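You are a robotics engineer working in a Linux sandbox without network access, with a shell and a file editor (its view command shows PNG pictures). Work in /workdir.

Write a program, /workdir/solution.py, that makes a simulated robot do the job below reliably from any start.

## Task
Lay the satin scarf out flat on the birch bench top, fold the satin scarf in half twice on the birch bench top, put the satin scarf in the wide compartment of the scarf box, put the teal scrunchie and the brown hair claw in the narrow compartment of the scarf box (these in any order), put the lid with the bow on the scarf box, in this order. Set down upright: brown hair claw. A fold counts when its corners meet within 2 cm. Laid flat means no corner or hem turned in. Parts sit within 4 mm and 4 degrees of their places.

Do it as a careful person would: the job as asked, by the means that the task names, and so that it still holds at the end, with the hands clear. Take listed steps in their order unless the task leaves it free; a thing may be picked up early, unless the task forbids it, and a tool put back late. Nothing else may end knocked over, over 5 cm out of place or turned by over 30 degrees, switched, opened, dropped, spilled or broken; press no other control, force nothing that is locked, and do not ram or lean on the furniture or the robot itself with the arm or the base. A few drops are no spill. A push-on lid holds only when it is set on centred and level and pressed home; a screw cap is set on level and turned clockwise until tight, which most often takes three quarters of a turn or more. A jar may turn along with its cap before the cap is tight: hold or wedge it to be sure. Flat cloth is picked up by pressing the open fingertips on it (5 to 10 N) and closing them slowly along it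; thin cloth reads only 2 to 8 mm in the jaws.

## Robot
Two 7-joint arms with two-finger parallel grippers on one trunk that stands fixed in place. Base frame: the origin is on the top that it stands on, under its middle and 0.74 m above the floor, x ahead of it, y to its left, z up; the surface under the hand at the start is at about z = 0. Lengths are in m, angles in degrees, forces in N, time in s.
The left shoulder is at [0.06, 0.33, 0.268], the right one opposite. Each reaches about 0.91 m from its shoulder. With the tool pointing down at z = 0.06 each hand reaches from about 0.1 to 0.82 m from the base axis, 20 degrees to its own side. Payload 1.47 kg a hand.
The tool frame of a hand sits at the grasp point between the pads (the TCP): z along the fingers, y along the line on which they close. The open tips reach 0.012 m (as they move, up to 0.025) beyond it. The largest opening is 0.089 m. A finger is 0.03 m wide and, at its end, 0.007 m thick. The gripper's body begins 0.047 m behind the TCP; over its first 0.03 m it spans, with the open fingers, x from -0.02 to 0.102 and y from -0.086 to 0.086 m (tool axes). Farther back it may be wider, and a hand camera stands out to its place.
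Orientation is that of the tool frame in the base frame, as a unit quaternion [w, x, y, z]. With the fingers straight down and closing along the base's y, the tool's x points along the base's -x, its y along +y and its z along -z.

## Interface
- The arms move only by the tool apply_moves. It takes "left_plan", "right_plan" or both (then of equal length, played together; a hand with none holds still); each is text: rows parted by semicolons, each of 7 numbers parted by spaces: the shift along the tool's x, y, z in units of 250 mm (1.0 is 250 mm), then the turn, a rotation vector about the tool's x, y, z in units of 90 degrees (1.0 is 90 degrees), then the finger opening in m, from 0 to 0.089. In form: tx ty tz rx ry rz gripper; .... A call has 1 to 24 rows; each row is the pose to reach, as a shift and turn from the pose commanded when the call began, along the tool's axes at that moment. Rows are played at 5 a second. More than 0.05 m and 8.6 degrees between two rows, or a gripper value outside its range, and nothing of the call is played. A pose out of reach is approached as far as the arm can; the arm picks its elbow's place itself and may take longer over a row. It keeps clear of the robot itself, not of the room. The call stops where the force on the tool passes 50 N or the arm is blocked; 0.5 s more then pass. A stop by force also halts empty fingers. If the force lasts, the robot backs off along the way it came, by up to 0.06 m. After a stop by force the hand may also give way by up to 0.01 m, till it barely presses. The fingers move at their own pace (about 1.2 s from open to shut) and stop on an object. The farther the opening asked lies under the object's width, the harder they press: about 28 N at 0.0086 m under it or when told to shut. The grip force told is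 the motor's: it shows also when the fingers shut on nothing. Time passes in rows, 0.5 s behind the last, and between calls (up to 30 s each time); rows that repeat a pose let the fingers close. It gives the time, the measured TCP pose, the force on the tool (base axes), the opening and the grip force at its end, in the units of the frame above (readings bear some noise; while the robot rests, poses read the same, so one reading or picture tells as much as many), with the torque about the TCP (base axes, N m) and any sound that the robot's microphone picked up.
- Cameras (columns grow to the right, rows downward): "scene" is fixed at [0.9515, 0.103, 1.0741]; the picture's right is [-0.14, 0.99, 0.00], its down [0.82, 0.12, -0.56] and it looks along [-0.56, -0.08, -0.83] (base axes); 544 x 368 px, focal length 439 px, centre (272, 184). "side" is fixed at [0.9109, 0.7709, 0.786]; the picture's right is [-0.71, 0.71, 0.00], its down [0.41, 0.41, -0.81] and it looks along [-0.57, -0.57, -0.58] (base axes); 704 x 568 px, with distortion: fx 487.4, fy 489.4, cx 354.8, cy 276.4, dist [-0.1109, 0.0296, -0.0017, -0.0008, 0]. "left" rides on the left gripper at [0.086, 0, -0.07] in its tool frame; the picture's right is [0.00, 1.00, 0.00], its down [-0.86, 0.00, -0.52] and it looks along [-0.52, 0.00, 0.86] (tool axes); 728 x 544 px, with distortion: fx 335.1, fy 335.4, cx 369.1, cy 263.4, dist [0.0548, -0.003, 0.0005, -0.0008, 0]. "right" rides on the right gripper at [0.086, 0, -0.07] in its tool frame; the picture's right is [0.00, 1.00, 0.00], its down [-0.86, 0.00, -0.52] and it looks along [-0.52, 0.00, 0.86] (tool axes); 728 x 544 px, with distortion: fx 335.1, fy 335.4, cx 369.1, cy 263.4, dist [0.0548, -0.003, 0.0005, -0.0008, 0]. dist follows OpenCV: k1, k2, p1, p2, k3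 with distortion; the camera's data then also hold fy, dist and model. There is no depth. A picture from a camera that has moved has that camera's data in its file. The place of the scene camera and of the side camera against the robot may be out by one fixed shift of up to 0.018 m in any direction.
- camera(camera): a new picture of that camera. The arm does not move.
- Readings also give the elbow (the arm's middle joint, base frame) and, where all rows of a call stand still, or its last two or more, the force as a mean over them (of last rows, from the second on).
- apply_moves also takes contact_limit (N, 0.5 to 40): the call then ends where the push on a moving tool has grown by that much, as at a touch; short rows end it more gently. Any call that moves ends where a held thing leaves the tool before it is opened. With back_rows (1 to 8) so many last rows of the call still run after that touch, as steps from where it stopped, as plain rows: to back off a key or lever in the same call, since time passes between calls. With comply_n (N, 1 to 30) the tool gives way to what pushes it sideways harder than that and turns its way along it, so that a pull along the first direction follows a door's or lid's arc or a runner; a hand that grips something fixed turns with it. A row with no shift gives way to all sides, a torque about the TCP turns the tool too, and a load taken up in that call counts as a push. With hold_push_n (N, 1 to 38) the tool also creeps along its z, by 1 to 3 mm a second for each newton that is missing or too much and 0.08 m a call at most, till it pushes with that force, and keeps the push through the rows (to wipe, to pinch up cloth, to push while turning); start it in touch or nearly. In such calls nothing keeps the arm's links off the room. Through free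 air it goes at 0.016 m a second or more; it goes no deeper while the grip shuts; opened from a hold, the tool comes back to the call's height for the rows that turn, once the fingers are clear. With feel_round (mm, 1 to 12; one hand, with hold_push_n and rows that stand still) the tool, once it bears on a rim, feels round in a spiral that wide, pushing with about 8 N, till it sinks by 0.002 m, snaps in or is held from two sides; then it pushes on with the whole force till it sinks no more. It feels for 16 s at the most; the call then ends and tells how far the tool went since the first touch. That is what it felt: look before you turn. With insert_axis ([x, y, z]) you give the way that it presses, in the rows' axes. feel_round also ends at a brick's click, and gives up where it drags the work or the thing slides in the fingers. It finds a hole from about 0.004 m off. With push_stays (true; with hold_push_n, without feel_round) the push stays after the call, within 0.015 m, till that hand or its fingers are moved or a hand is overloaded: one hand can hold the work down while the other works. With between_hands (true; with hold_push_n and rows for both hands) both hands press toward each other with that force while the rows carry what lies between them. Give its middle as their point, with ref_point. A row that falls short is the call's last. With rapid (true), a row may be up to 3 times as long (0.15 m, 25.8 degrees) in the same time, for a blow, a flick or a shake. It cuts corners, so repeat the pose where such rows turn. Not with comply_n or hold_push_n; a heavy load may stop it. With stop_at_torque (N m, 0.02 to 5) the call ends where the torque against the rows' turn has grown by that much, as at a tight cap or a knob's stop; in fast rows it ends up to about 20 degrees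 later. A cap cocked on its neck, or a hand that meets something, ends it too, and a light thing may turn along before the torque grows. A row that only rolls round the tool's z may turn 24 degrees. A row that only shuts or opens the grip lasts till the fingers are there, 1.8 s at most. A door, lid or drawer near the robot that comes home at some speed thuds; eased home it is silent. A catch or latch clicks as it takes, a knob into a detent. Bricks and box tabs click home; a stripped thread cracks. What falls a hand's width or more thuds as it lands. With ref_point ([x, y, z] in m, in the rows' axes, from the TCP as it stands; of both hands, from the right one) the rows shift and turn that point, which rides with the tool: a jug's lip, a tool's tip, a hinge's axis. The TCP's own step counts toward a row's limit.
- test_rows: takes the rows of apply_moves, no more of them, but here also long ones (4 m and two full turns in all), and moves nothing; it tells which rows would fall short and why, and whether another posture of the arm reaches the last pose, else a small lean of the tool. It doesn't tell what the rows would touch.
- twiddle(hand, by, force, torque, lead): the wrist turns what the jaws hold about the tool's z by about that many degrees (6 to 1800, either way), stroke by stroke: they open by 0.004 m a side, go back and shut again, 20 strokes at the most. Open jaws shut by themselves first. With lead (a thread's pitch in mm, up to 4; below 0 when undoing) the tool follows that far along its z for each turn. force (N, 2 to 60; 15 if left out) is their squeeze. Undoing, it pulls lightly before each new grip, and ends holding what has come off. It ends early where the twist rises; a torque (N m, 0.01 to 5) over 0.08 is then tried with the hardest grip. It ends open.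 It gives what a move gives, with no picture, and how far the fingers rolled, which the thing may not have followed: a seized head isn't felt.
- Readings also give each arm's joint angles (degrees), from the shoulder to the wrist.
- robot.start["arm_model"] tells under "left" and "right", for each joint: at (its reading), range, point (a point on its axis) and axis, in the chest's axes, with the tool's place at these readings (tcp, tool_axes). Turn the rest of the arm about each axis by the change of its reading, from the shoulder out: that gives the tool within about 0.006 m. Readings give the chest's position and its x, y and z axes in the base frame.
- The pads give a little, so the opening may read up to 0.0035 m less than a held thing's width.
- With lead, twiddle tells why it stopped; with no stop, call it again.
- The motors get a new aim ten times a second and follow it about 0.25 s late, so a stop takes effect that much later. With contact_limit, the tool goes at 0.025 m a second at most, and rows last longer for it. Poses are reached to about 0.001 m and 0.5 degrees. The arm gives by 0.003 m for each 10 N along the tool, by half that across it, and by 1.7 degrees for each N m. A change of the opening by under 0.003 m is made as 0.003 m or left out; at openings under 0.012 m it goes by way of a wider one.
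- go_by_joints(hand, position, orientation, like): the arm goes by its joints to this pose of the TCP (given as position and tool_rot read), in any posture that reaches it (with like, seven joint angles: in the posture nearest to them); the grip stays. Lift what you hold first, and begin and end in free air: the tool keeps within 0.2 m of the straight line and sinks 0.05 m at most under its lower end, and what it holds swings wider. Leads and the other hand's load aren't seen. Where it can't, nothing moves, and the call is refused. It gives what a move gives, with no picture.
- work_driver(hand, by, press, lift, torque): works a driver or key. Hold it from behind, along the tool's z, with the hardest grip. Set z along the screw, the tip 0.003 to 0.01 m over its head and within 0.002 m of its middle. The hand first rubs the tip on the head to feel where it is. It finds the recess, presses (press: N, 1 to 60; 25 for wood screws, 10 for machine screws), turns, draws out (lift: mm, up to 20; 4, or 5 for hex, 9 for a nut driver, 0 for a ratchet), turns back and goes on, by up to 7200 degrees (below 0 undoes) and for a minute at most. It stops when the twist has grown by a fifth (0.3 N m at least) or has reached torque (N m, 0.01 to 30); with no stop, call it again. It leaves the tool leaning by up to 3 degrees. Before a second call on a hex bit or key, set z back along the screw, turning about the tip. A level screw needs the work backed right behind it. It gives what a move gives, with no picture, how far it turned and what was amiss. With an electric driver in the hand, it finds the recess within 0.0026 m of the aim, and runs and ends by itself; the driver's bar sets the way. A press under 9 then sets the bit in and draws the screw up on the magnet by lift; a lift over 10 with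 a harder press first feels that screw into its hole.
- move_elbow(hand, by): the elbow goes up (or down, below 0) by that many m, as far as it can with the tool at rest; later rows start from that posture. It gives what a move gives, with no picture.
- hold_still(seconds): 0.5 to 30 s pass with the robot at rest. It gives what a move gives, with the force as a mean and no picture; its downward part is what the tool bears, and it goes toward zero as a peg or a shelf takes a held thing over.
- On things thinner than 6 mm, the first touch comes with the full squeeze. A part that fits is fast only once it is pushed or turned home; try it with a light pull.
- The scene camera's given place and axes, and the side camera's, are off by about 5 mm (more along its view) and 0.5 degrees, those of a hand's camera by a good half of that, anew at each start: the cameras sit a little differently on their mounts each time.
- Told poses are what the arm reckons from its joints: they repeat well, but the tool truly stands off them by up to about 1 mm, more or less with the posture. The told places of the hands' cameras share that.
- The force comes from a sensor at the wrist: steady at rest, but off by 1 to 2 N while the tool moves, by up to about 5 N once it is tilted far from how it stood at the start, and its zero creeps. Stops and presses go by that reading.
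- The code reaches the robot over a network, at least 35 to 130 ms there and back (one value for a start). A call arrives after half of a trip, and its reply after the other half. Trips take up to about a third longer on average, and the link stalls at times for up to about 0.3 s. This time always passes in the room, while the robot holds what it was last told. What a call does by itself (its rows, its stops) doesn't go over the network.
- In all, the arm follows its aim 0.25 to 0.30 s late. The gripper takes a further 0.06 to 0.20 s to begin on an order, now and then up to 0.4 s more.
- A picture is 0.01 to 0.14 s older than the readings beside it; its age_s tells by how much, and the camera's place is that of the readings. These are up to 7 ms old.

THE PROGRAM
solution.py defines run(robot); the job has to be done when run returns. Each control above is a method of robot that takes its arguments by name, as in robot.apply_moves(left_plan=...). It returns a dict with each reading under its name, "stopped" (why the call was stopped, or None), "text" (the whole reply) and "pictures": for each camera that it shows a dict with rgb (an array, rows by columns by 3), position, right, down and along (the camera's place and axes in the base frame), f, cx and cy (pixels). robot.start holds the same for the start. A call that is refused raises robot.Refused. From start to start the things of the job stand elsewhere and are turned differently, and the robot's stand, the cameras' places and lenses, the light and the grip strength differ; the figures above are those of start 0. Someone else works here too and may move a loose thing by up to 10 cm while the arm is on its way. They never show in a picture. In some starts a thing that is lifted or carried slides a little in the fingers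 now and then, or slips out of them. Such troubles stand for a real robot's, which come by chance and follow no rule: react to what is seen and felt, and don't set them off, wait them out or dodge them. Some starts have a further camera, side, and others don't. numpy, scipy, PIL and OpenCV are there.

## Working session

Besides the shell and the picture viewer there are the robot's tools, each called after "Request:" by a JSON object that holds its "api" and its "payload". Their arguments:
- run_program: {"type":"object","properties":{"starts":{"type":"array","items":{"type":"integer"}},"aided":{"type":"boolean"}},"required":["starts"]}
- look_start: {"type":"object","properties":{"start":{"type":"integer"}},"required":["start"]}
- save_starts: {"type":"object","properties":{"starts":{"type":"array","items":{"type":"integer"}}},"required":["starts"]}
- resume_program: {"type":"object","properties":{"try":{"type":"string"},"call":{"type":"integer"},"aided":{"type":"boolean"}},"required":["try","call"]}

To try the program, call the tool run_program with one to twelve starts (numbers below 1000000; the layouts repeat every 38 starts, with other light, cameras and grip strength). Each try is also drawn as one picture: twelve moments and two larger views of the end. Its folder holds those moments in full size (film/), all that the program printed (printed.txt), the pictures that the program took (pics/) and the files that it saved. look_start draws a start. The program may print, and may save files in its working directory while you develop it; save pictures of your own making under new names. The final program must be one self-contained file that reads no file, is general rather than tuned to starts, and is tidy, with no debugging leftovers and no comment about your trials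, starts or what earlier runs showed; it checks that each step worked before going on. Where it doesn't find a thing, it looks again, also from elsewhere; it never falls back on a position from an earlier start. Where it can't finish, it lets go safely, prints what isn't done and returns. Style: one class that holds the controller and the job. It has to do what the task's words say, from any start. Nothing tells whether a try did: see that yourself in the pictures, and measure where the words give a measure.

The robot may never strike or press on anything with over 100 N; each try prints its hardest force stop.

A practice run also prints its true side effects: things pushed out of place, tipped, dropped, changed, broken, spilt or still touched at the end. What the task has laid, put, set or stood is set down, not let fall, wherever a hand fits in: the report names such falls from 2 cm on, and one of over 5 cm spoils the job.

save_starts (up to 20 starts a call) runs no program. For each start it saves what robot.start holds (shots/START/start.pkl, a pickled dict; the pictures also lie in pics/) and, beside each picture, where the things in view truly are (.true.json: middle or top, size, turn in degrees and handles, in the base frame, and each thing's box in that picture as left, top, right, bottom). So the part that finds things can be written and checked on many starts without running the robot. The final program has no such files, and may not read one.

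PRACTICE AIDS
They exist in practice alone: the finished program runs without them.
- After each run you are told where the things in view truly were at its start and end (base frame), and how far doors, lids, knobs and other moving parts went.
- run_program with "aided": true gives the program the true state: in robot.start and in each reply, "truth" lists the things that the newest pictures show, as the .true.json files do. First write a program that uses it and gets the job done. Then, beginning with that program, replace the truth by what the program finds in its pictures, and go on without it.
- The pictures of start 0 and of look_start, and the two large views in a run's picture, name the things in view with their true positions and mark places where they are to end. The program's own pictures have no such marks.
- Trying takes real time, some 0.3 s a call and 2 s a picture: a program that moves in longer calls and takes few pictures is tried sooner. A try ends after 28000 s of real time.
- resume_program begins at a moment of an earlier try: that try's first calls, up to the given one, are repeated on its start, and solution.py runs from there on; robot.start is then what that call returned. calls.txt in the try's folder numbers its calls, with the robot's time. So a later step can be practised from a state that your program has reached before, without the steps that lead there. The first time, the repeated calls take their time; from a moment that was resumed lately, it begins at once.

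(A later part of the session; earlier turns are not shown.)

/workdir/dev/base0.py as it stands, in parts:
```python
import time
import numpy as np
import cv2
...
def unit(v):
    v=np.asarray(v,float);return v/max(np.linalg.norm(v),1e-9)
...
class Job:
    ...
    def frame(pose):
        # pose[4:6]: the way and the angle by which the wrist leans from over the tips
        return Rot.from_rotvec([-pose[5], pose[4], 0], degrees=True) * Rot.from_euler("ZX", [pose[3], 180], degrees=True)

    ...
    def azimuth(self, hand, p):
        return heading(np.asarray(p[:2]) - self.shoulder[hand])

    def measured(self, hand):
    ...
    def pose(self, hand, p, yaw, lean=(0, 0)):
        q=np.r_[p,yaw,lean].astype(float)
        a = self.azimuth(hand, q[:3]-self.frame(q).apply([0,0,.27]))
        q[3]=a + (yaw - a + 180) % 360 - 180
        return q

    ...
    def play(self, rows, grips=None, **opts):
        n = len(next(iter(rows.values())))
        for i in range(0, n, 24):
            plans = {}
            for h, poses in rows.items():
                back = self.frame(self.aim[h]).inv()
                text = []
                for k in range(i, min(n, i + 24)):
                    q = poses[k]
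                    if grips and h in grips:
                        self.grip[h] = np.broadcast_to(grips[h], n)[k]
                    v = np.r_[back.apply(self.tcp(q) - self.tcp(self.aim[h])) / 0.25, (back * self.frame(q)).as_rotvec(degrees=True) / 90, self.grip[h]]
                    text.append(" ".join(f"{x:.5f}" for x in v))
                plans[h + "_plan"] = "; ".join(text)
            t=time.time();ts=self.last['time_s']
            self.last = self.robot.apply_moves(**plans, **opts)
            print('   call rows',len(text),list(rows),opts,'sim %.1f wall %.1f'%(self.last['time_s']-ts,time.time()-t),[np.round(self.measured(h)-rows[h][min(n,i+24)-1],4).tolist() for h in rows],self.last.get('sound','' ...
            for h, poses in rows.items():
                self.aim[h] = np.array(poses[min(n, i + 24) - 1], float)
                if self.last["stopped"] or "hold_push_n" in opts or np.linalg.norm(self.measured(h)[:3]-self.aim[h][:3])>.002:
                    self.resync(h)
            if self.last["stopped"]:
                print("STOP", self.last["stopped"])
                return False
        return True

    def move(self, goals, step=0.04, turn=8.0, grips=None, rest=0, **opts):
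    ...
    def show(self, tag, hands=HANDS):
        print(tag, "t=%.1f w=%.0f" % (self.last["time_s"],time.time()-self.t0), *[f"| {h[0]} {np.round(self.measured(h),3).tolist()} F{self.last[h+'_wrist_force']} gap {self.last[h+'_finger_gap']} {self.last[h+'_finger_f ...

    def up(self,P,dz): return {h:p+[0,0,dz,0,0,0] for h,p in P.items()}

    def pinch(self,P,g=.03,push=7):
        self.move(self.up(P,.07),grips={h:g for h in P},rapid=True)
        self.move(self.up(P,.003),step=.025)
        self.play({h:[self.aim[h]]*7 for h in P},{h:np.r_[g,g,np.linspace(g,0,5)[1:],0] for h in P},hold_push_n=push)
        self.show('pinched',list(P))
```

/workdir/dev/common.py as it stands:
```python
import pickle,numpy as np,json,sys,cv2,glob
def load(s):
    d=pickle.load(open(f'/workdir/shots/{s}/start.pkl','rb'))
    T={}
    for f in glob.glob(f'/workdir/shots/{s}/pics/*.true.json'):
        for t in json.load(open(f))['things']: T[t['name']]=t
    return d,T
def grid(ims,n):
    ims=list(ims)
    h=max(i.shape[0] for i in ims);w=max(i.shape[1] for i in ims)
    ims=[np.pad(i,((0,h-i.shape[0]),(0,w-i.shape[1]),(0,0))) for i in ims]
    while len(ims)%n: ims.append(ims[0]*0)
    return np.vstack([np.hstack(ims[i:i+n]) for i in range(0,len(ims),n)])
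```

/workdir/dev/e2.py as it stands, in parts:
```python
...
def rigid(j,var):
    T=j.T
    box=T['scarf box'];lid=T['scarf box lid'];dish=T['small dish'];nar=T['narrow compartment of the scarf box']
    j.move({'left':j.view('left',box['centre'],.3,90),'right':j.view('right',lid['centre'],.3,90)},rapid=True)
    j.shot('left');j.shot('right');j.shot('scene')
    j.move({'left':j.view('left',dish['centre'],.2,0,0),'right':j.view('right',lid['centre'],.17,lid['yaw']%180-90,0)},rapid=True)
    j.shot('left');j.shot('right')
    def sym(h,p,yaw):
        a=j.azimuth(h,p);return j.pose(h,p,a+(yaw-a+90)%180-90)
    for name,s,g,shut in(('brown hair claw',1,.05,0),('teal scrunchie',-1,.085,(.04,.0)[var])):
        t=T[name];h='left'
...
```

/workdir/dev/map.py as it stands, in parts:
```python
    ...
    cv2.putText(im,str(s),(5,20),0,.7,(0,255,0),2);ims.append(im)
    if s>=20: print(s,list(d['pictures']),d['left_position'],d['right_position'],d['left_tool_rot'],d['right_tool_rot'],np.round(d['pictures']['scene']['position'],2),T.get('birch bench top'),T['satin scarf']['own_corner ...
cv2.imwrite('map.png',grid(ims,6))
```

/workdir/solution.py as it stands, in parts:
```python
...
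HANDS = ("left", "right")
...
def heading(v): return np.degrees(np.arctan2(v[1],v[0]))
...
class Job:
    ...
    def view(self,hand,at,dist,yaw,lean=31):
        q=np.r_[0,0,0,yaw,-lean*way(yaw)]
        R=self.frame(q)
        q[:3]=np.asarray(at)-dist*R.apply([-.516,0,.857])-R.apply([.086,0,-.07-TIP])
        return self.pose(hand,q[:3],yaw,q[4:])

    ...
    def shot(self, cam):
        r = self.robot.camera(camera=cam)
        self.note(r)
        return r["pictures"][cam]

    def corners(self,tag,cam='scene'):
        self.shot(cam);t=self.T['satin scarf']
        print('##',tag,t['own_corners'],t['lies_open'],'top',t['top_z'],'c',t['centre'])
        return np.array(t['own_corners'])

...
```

View /workdir/dev/m.png

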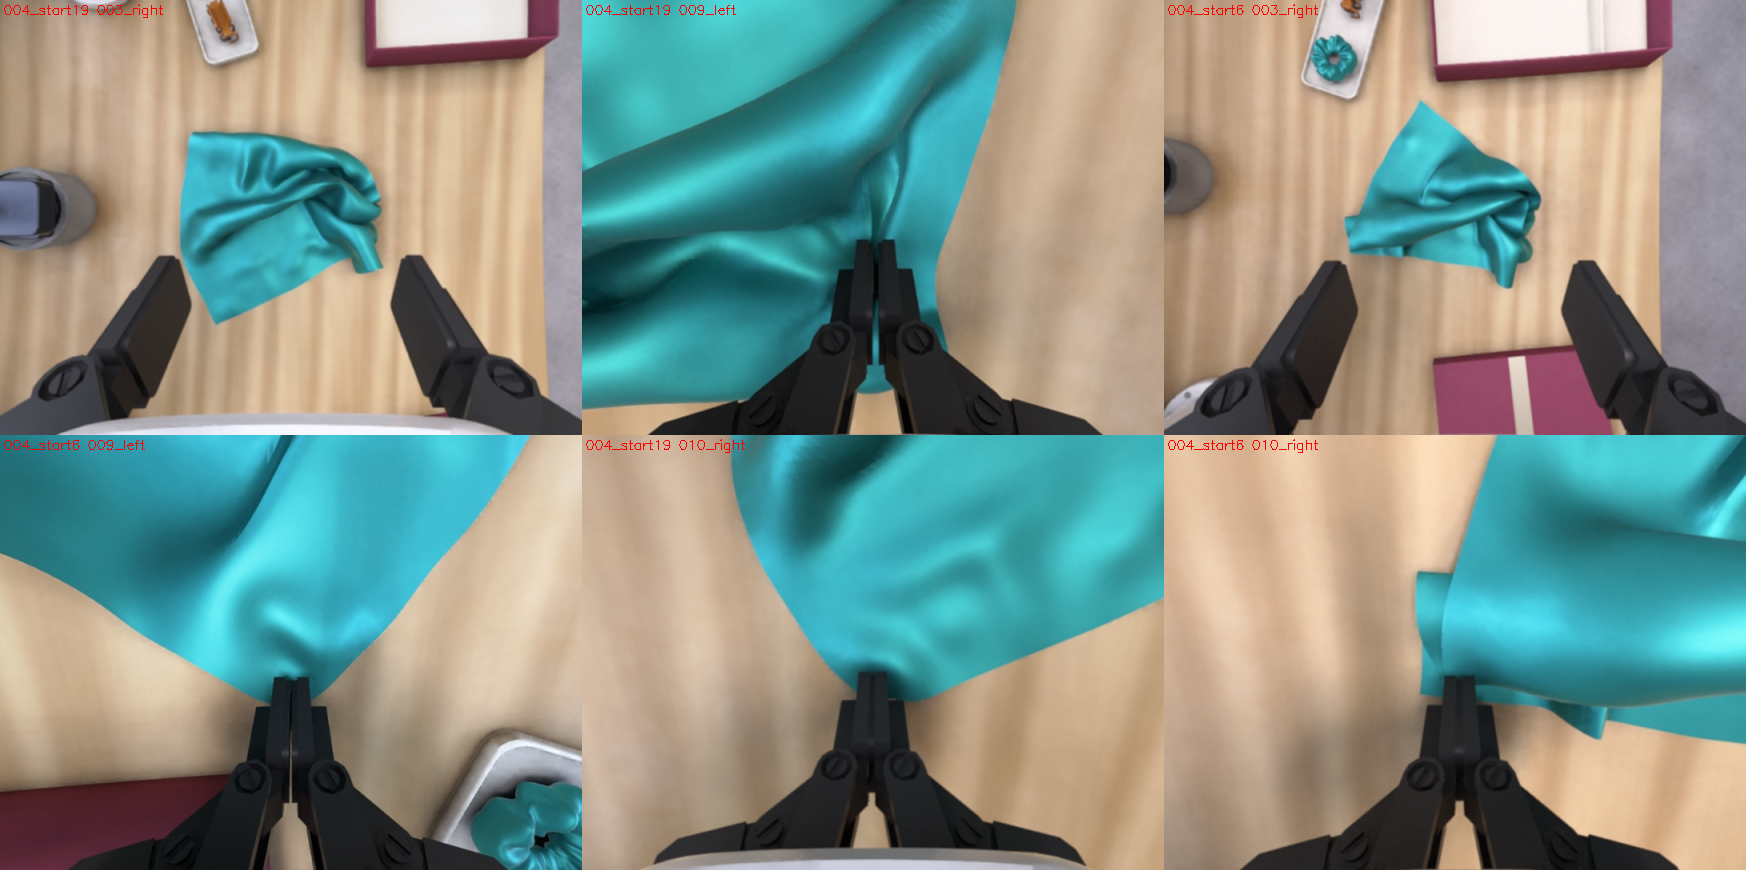

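```bash
cd /workdir/dev; cat > room.py <<'E'
from common import *
def rect(t):
    c=np.array(t.get('centre',t.get('top')))[:2];a=np.radians(t['yaw']);R=np.array([[np.cos(a),-np.sin(a)],[np.sin(a),np.cos(a)]])
    return c+(np.array([[1,1],[1,-1],[-1,-1],[-1,1]])*np.array(t['size'][:2])/2)@R.T
K=200
def px(p): p=np.atleast_2d(p); return np.int32(np.round(np.c_[150-p[:,1]*K,180-p[:,0]*K]))
ims=[]
for s in range(38):
    d,T=load(s)
    free=np.zeros((220,300),np.uint8)
    b=T.get('birch bench top') or ({'top': [0.238, -0.03, 0.0], 'size': [1.59, 0.835], 'yaw': 90.0} if s==4 else {'top': [0.288, 0.164, 0.0], 'size': [1.59, 0.835], 'yaw': 45.0})
    cv2.fillPoly(free,[px(rect(b))],1)
    for n in('scarf box','scarf box lid','small dish'):
        if n in T: cv2.fillPoly(free,[px(rect(T[n]))],0)
    for p,r in (([.06,.33],.13),([.06,-.33],.13),([0,0],.08)): cv2.circle(free,tuple(px(p)[0].tolist()),int(r*K),0,-1)
    D=(cv2.distanceTransform(free,cv2.DIST_L2,5)-cv2.distanceTransform(1-free,cv2.DIST_L2,5))/K
    yy,xx=np.mgrid[:220,:300];X=(180-yy)/K;Y=(150-xx)/K
    ok=(X>.15)&(np.hypot(X-.06,Y-.33)<.66)&(np.hypot(X-.06,Y+.33)<.66)
    best=(-9,)
    for a in range(-45,45,5):
        k=np.zeros((91,91),np.uint8);cv2.fillPoly(k,[px(rect({'centre':[0,0],'size':[.3,.3],'yaw':a}))-[150-45,180-45]],1)
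        e=np.where(ok,cv2.erode(D,k),-9);i=np.unravel_index(e.argmax(),e.shape)
        if e[i]>best[0]:best=(e[i],X[i],Y[i],a)
    P=rect({'centre':best[1:3],'size':[.3,.3],'yaw':best[3]})
    print(s,np.round(best,3),'min r',np.hypot(P[:,0]-.06,abs(P[:,1])-.33).min().round(2))
    im=np.dstack([free*90]*3);cv2.polylines(im,[px(P)],True,(255,255,0),1);cv2.putText(im,'%d %.3f'%(s,best[0]),(5,20),0,.6,(0,255,0),2);ims.append(im)
cv2.imwrite('m.png',grid(ims,6))
E
python3 room.py >/dev/null; grep -A12 'left_position' ../runs/004_start3/printed.txt | head -0
```

```text
(no output)
```

View /workdir/dev/m.png

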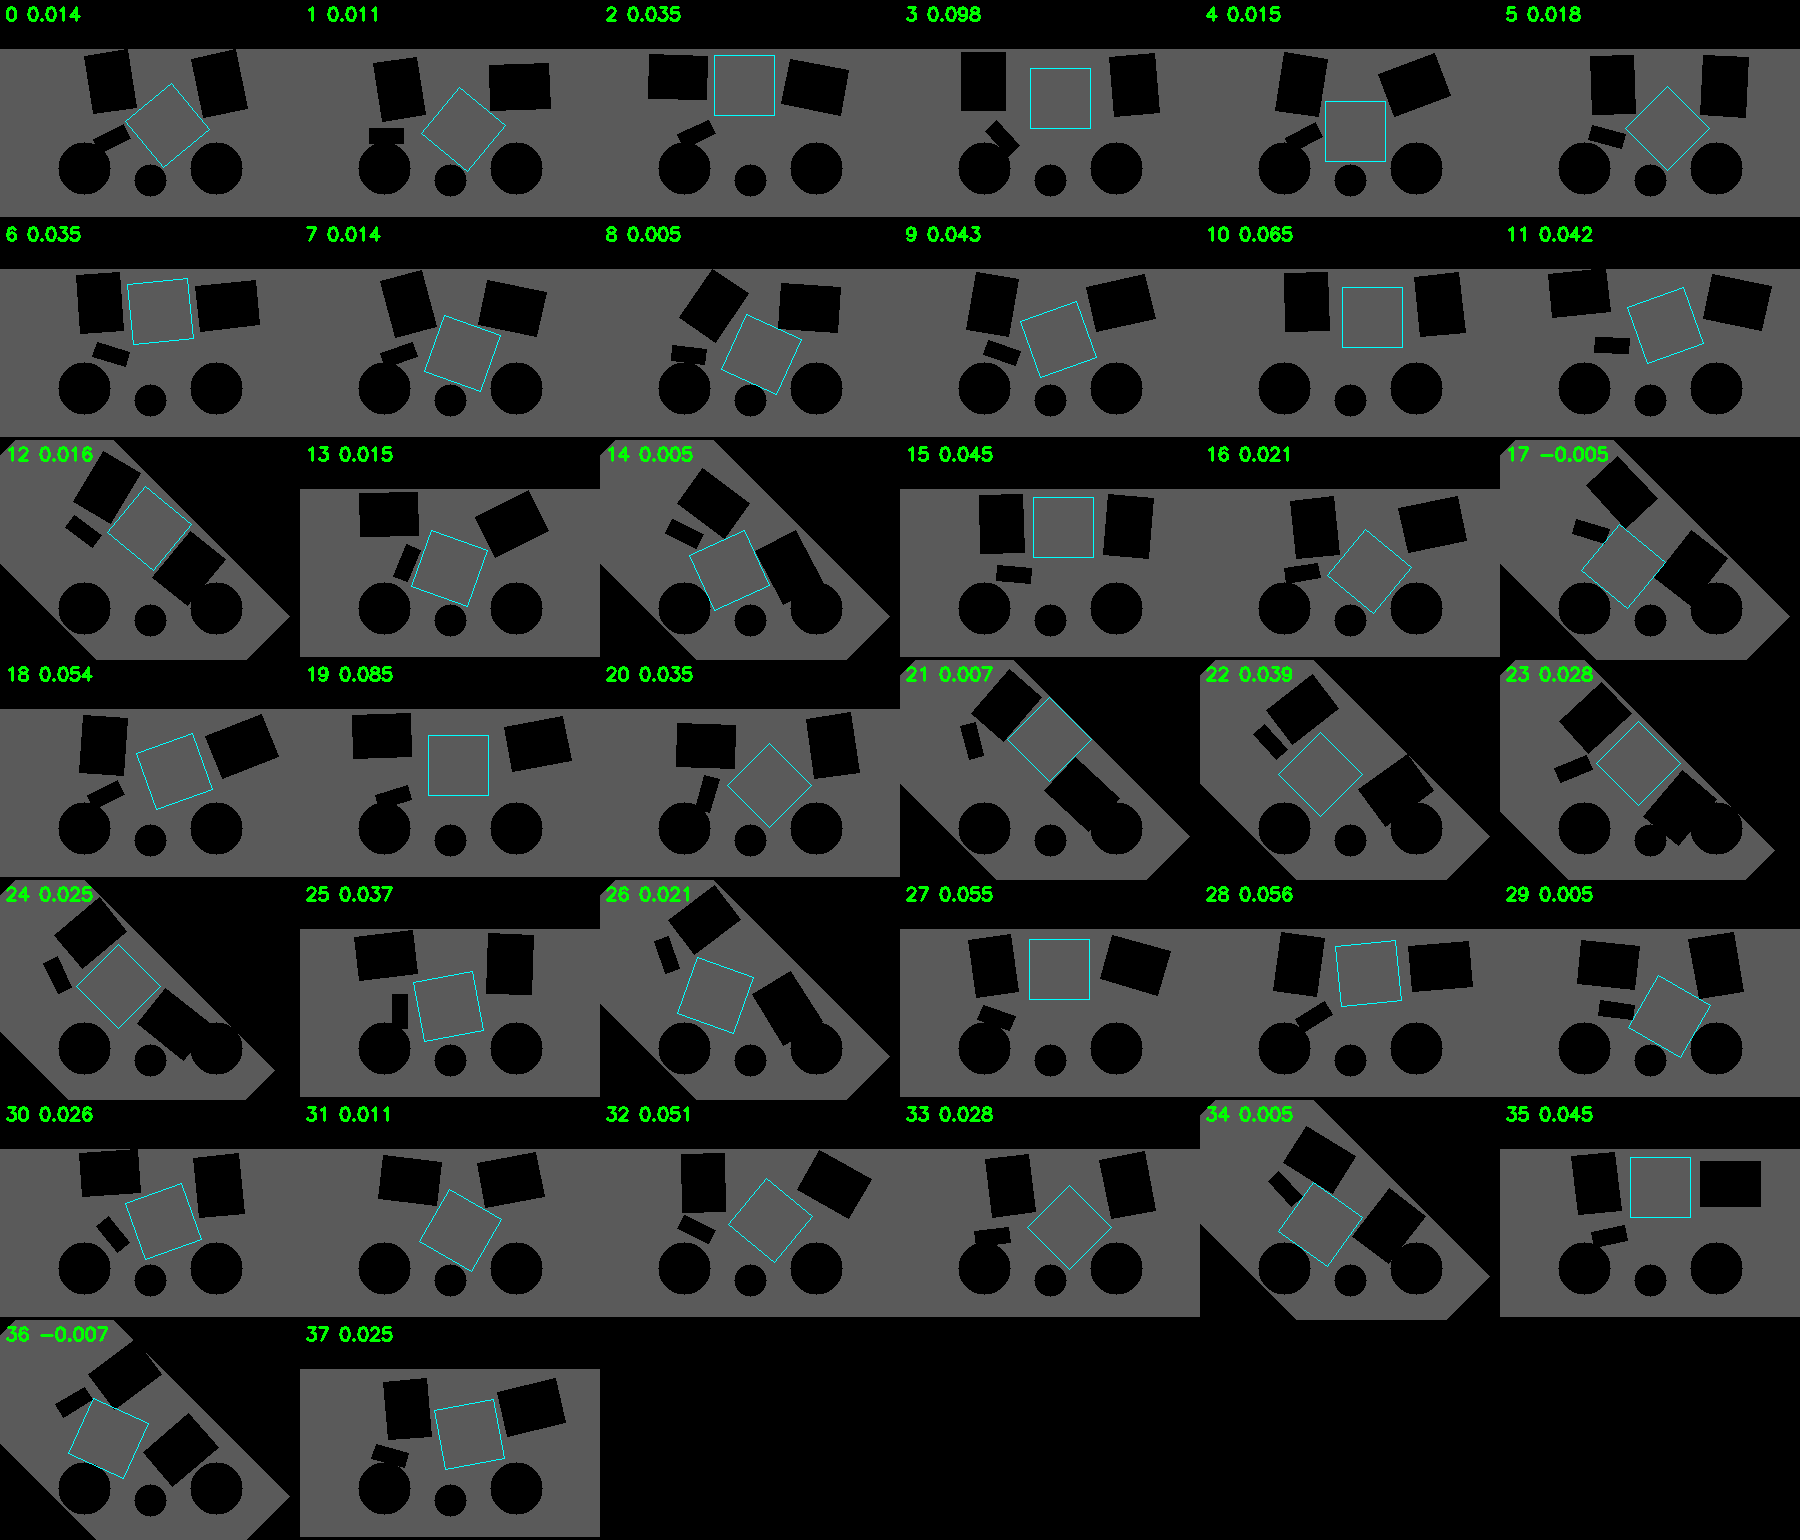

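```bash
cd /workdir; python3 - <<'E'
s=open('dev/base0.py').read()
s=s.replace("import time\n","import time,os,re,itertools,builtins\n_log=open('log.txt','w',buffering=1)\ndef print(*a): builtins.print(*a,file=_log)\n")
s=s.replace("[np.round(self.measured(h)-rows[h][min(n,i+24)-1],4).tolist() for h in rows],self.last.get('sound',''))","[(np.round(self.measured(h)-rows[h][min(n,i+24)-1],3)[:3].tolist(),self.last[h+'_joint angles'],np.round(self.arm(h,self.measured(h))[1:],2).tolist()) for h in rows],{k:v for k,v in self.last.items() if 'reach' in k or 'sound' in k or 'heard' in k})")
s=s.replace('''                if self.last["stopped"] or "hold_push_n" in opts or np.linalg.norm(self.measured(h)[:3]-self.aim[h][:3])>.002:''','''                if self.last["stopped"] or "hold_push_n" in opts or h+' hand out of reach' in self.last['text']:''')
s=s.replace('''            if self.last["stopped"]:''','''            if self.last["stopped"] or 'out of reach' in self.last['text']:''')
s=s[:s.index("    def pinch(")]
s+='''
    BALLS=np.array([[0,0,-.025,.022],[0,.04,-.09,.025],[0,-.04,-.09,.025],[0,.02,-.14,.04],[0,-.02,-.14,.04],[0,0,-.2,.05],[0,0,-.27,.05],[.086,0,-.105,.025],[.055,0,-.14,.02]])
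    def arm(self,hand,pose):
        R=self.frame(pose).as_matrix();z=R[:,2]
        S=np.r_[self.shoulder[hand],.268];F=pose[:3]-.273*z
        f=np.r_[unit((F-S)[:2]),0]
        for _ in range(4):
            e=unit(f-(f@z)*z+.15*np.r_[unit((F-S)[:2]),0]);e=unit(e-(e@z)*z);W=F-.076*e
            d=np.linalg.norm(W-S);a=(W-S)/d;up=unit(np.array([0,0,1.])-a[2]*a)
            b=np.arccos(np.clip((d*d+.3512**2-.2977**2)/(2*d*.3512),-1,1))
            E=W-.3512*(a*np.cos(b)-up*np.sin(b));b-=np.radians(12.75)*-1
            f=a*np.cos(b)-up*np.sin(b)
        bend=np.degrees(np.arctan2(f@e,f@z))
        roll=np.degrees(np.arctan2(np.cross(e,R[:,0])@-z,e@R[:,0]))
        near=pose[3]-self.azimuth(hand,F);roll=near+(roll-near+180)%360-180
        balls=np.vstack([np.c_[pose[:3]+self.BALLS[:,:3]@R.T,self.BALLS[:,3]],[np.r_[W+(E-W)*t,.06] for t in(0,.3,.6)]])
        return balls,d,bend,roll

    def strain(self,poses):
        cost=0;B=[]
        for h,p in poses.items():
            balls,d,bend,roll=self.arm(h,p);B.append(balls)
            pole=(np.hypot(balls[:,0],balls[:,1])-balls[:,3]).min()
            cost+=max(0,d-.62)*100+max(0,.2-d)*30+max(0,20-bend)*.05+max(0,abs(roll)-160)*.1+max(0,.07-pole)*100
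        if len(B)==2:
            gap=(np.linalg.norm(B[0][:,None,:3]-B[1][None,:,:3],axis=2)-B[0][:,None,3]-B[1][None,:,3]).min()
            cost+=max(0,.025-gap)*100
        return cost

    def project(self,pic,pts):
        d=np.asarray(pts,float)-pic['position']
        z=np.maximum(d@pic['along'],1e-3);x=d@pic['right']/z;y=d@pic['down']/z
        k1,k2,p1,p2,k3=pic.get('dist',np.zeros(5));r=np.minimum(x*x+y*y,3);g=1+r*(k1+r*(k2+r*k3))
        return np.stack([pic['f']*(x*g+2*p1*x*y+p2*(r+2*x*x))+pic['cx'],pic.get('fy',pic['f'])*(y*g+p1*(r+2*y*y)+2*p2*x*y)+pic['cy']],-1)

    def ground(self,pic,px,z=0.):
        K=np.array([[pic['f'],0,pic['cx']],[0,pic.get('fy',pic['f']),pic['cy']],[0,0,1]])
        n=cv2.undistortPoints(np.asarray(px,float).reshape(-1,1,2),K,np.asarray(pic.get('dist',np.zeros(5)),float))[:,0]
        r=n[:,:1]*pic['right']+n[:,1:]*pic['down']+pic['along']
        return (pic['position']+r*((z-pic['position'][2])/r[:,2:]))[:,:2]

    def outline(self,pic):
        r,g,b=cv2.GaussianBlur(pic['rgb'].astype(np.float32),(0,0),.7).transpose(2,0,1)
        m=((np.minimum(g,b)-r)/(g+15)>.2).astype(np.uint8)
        c=max(cv2.findContours(m,cv2.RETR_EXTERNAL,cv2.CHAIN_APPROX_NONE)[0],key=cv2.contourArea)[:,0]
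        return self.ground(pic,c,.001)

    def pinch(self,P,g=.04,push=7,n=6):
        self.move(self.up(P,.07),grips={h:g for h in P},rapid=True)
        self.move({h:p+[0,0,.002+.012*np.sin(np.radians(np.linalg.norm(p[4:]))),0,0,0] for h,p in P.items()},step=.025)
        self.play({h:[self.aim[h]]*(n+3) for h in P},{h:np.r_[g,g,np.linspace(g,0,n+1)[1:],0] for h in P},hold_push_n=push)
        self.show('pinched',list(P))

def path(L): return {h:[p[h] for p in L] for h in L[0]}
def wrap(a,m=360): return (a+m/2)%m-m/2
def run(robot):
    try: main(Job(robot),int(re.findall(r'start(\\d+)',os.getcwd())[0]))
    except Exception:
        import traceback;print(traceback.format_exc());builtins.print('crash',os.getcwd())
'''
open('dev/base1.py','w').write(s)
E
cd dev; python3 - <<'E'
from common import *
import base1
class R: pass
for s in (0,7,10,15,9):
    r=R();r.start=load(s)[0];j=base1.Job(r)
    for h in base1.HANDS: print(r.start[h+'_joint angles'],np.round(j.arm(h,j.aim[h])[1:],2))
print(np.round(j.arm('right',np.array([0.2726, -0.0948, 0.0347,220.5,0,0]))[1:],2),'30.1 -174')
E
```

```text
[-62.4, -21.7, 31.9, 125.4, 11.7, 73.7, 144.3] [  0.41  72.42 154.8 ]
[26.0, 9.1, 14.5, 100.9, -2.4, 70.3, -138.9] [  0.51  70.25 140.6 ]
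[-70.8, -14.3, -0.7, 126.7, -0.4, 67.5, 108.6] [  0.4   67.51 108.37]
[32.6, 10.8, 9.0, 98.7, -1.8, 70.7, -138.0] [  0.51  70.63 139.28]
[-42.6, -28.6, 15.8, 122.6, 7.5, 85.1, 150.6] [  0.42  84.53 158.5 ]
[21.5, 10.3, -38.7, 103.3, 6.7, 68.9, 160.6] [   0.5    68.53 -165.62]
[-45.2, -50.4, 14.2, 144.0, 10.7, 85.5, 142.7] [  0.32  84.1  156.06]
[37.0, 14.6, 6.8, 96.4, -1.8, 69.2, -135.8] [  0.52  69.1  137.01]
[-50.7, -39.3, 22.1, 141.3, 14.3, 76.3, 143.6] [  0.33  74.13 158.06]
[18.3, 25.6, 22.6, 80.4, -9.9, 75.9, -138.7] [  0.57  75.43 144.63]
[  0.24  29.98 172.61] 30.1 -174
```

```bash
cd /workdir; cat > dev/e3.py <<'E'

GR={'D':(.022,.022,45,.04),'D2':(.028,.028,45,.05),'E':(.008,.03,0,.04),'E2':(.012,.024,0,.03),'F':(.022,.012,90,.04),'G':(.02,.02,-45,.04)}
def choose(j,keys):
    best=None
    for fl in itertools.product((-360,-180,0,180,360),repeat=len(keys[0])):
        K=[{h:k[h]+[0,0,0,f,0,0] for h,f in zip(k,fl)} for k in keys]
        if any(abs(K[0][h][3]-j.azimuth(h,K[0][h]))>200 for h in K[0]):continue
        c=sum(j.strain(k) for k in K)+sum(abs(K[0][h][3]-j.aim[h][3]) for h in K[0])*1e-4
        if best is None or c<best[0]:best=(c,K)
    print('choose',best[0],[{h:np.round(p,3).tolist() for h,p in k.items()} for k in (best[1][0],best[1][-1])]);return best[1]
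def top(j,c,tag):
    j.move({'right':j.view('right',np.r_[c[:2],0],.36,90),'left':j.pose('left',[.35,.33,.2],-30)},rapid=True)
    C=j.corners(tag,'right');cv2.imwrite(tag+'.png',j.pic['rgb'][...,::-1]);return C
def release(j,g,away):
    j.move({h:j.aim[h] for h in away},grips={h:g for h in away})
    j.move({h:j.aim[h]+np.r_[away[h],.07,0,0,0] for h in away},step=.025)
def fold(j,A,B,G,l0,l1,dyaw,out,tag):
    a,b,rho,g=GR[G]
    u=unit(B['left']+B['right']-A['left']-A['right']);e=unit(A['left']-A['right']);span=np.linalg.norm(B['left']-A['left'])
    P={};Q={}
    for h,s in(('left',1),('right',-1)):
        v=-s*e;yaw=heading(u*np.cos(np.radians(rho))+v*np.sin(np.radians(rho)));sg=np.sign(u[0]*v[1]-u[1]*v[0])
        P[h]=np.r_[A[h]+u*(a+(.008 if l0 else 0))+v*b,0,yaw,-u*l0-v*out]
        Q[h]=np.r_[B[h]-u*a+v*b,.012,yaw+sg*dyaw,u*l1-v*out]
    K=choose(j,[{h:P[h]+(Q[h]-P[h])*(1-np.cos(np.pi*t))/2+[0,0,(span/2-a-.02)*np.sin(np.pi*t),0,0,0] for h in HANDS} for t in np.linspace(0,1,11)])
    j.pinch(K[0],g)
    if min(j.last[h+'_finger_gap'] for h in HANDS)<.001: j.shot('left');j.shot('right');return
    j.move(path(K[1:]),step=.045);j.show('down');j.shot('left');j.corners('down','right')
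    release(j,g,{h:u*.0 for h in HANDS})
    return top(j,(B['left']+B['right'])/2-u*.07,tag)
def main(j,start):
    G,l0,l1,dyaw=[('D',0,0,0),('D',0,30,0),('D',0,0,90),('D2',0,0,0),('E',0,0,0),('E',0,30,0),('E2',0,0,0),('E2',0,30,0),('F',0,0,0),('F',0,30,0),('G',0,0,0),('G',0,30,0)][start//38%12]
    print('VAR',G,l0,l1,dyaw)
    a,b,rho,g=GR[G]
    C=top(j,j.T['satin scarf']['centre'],'a_start');O=j.outline(j.pic)
    P={};Y={}
    for h,k,s in(('left',2,1),('right',3,-1)):
        d=np.linalg.norm(O-C[k][:2],axis=1);i=d.argmin();R=np.roll(O,-i,0);d=np.roll(d,-i)
        u,v=sorted([unit(R[np.argmax(d>.04)]-R[0]),unit(R[::-1][np.argmax(d[::-1]>.04)]-R[0])],key=lambda e:-e[0])
        P[h]=np.r_[C[k][:2]+a*u+b*v,0,heading(u*np.cos(np.radians(rho))+v*np.sin(np.radians(rho))),0,0];Y[h]=-s*rho
    y0=-.04
    def both(x,z,w): return {h:np.r_[x,y0+s*w/2,z,Y[h],0,0] for h,s in(('left',1),('right',-1))}
    w=.3-2*b-g*np.cos(np.radians(rho))*.5
    K=choose(j,[P,j.up(P,.1),both(.45,.31,w-.01),both(.60,.31,w),both(.52,.16,w),both(.34,.03,w),both(.30,.006,w)])
    j.pinch(K[0],g);j.shot('left');j.shot('right')
    if min(j.last[h+'_finger_gap'] for h in HANDS)<.001: return
    if not j.move(path(K[1:4]),step=.035,rest=2):return
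    j.show('hang');j.corners('hang')
    if not j.move(path(K[4:]),step=.03):return
    j.show('laid');j.corners('laid','left')
    release(j,g,{h:[0,0] for h in HANDS})
    C=top(j,[.43,y0],'b_flat')[:,:2]
    if j.T['satin scarf']['lies_open']<.85:return
    C=fold(j,{'left':C[1],'right':C[0]},{'left':C[2],'right':C[3]},G,l0,l1*.5,dyaw,0,'c_fold1') if not l1 else fold(j,{'left':C[2],'right':C[3]},{'left':C[1],'right':C[0]},G,l0,l1,dyaw,0,'c_fold1')
    if C is None:return
    print('ERR1',np.round(C[1]-C[2],3),np.round(C[0]-C[3],3))
E
sed -i 's/        return r\["pictures"\]\[cam\]/        self.pic=r["pictures"][cam];return self.pic/' dev/base1.py
cat dev/base1.py dev/e3.py > solution.py
```

```text
(no output)
```

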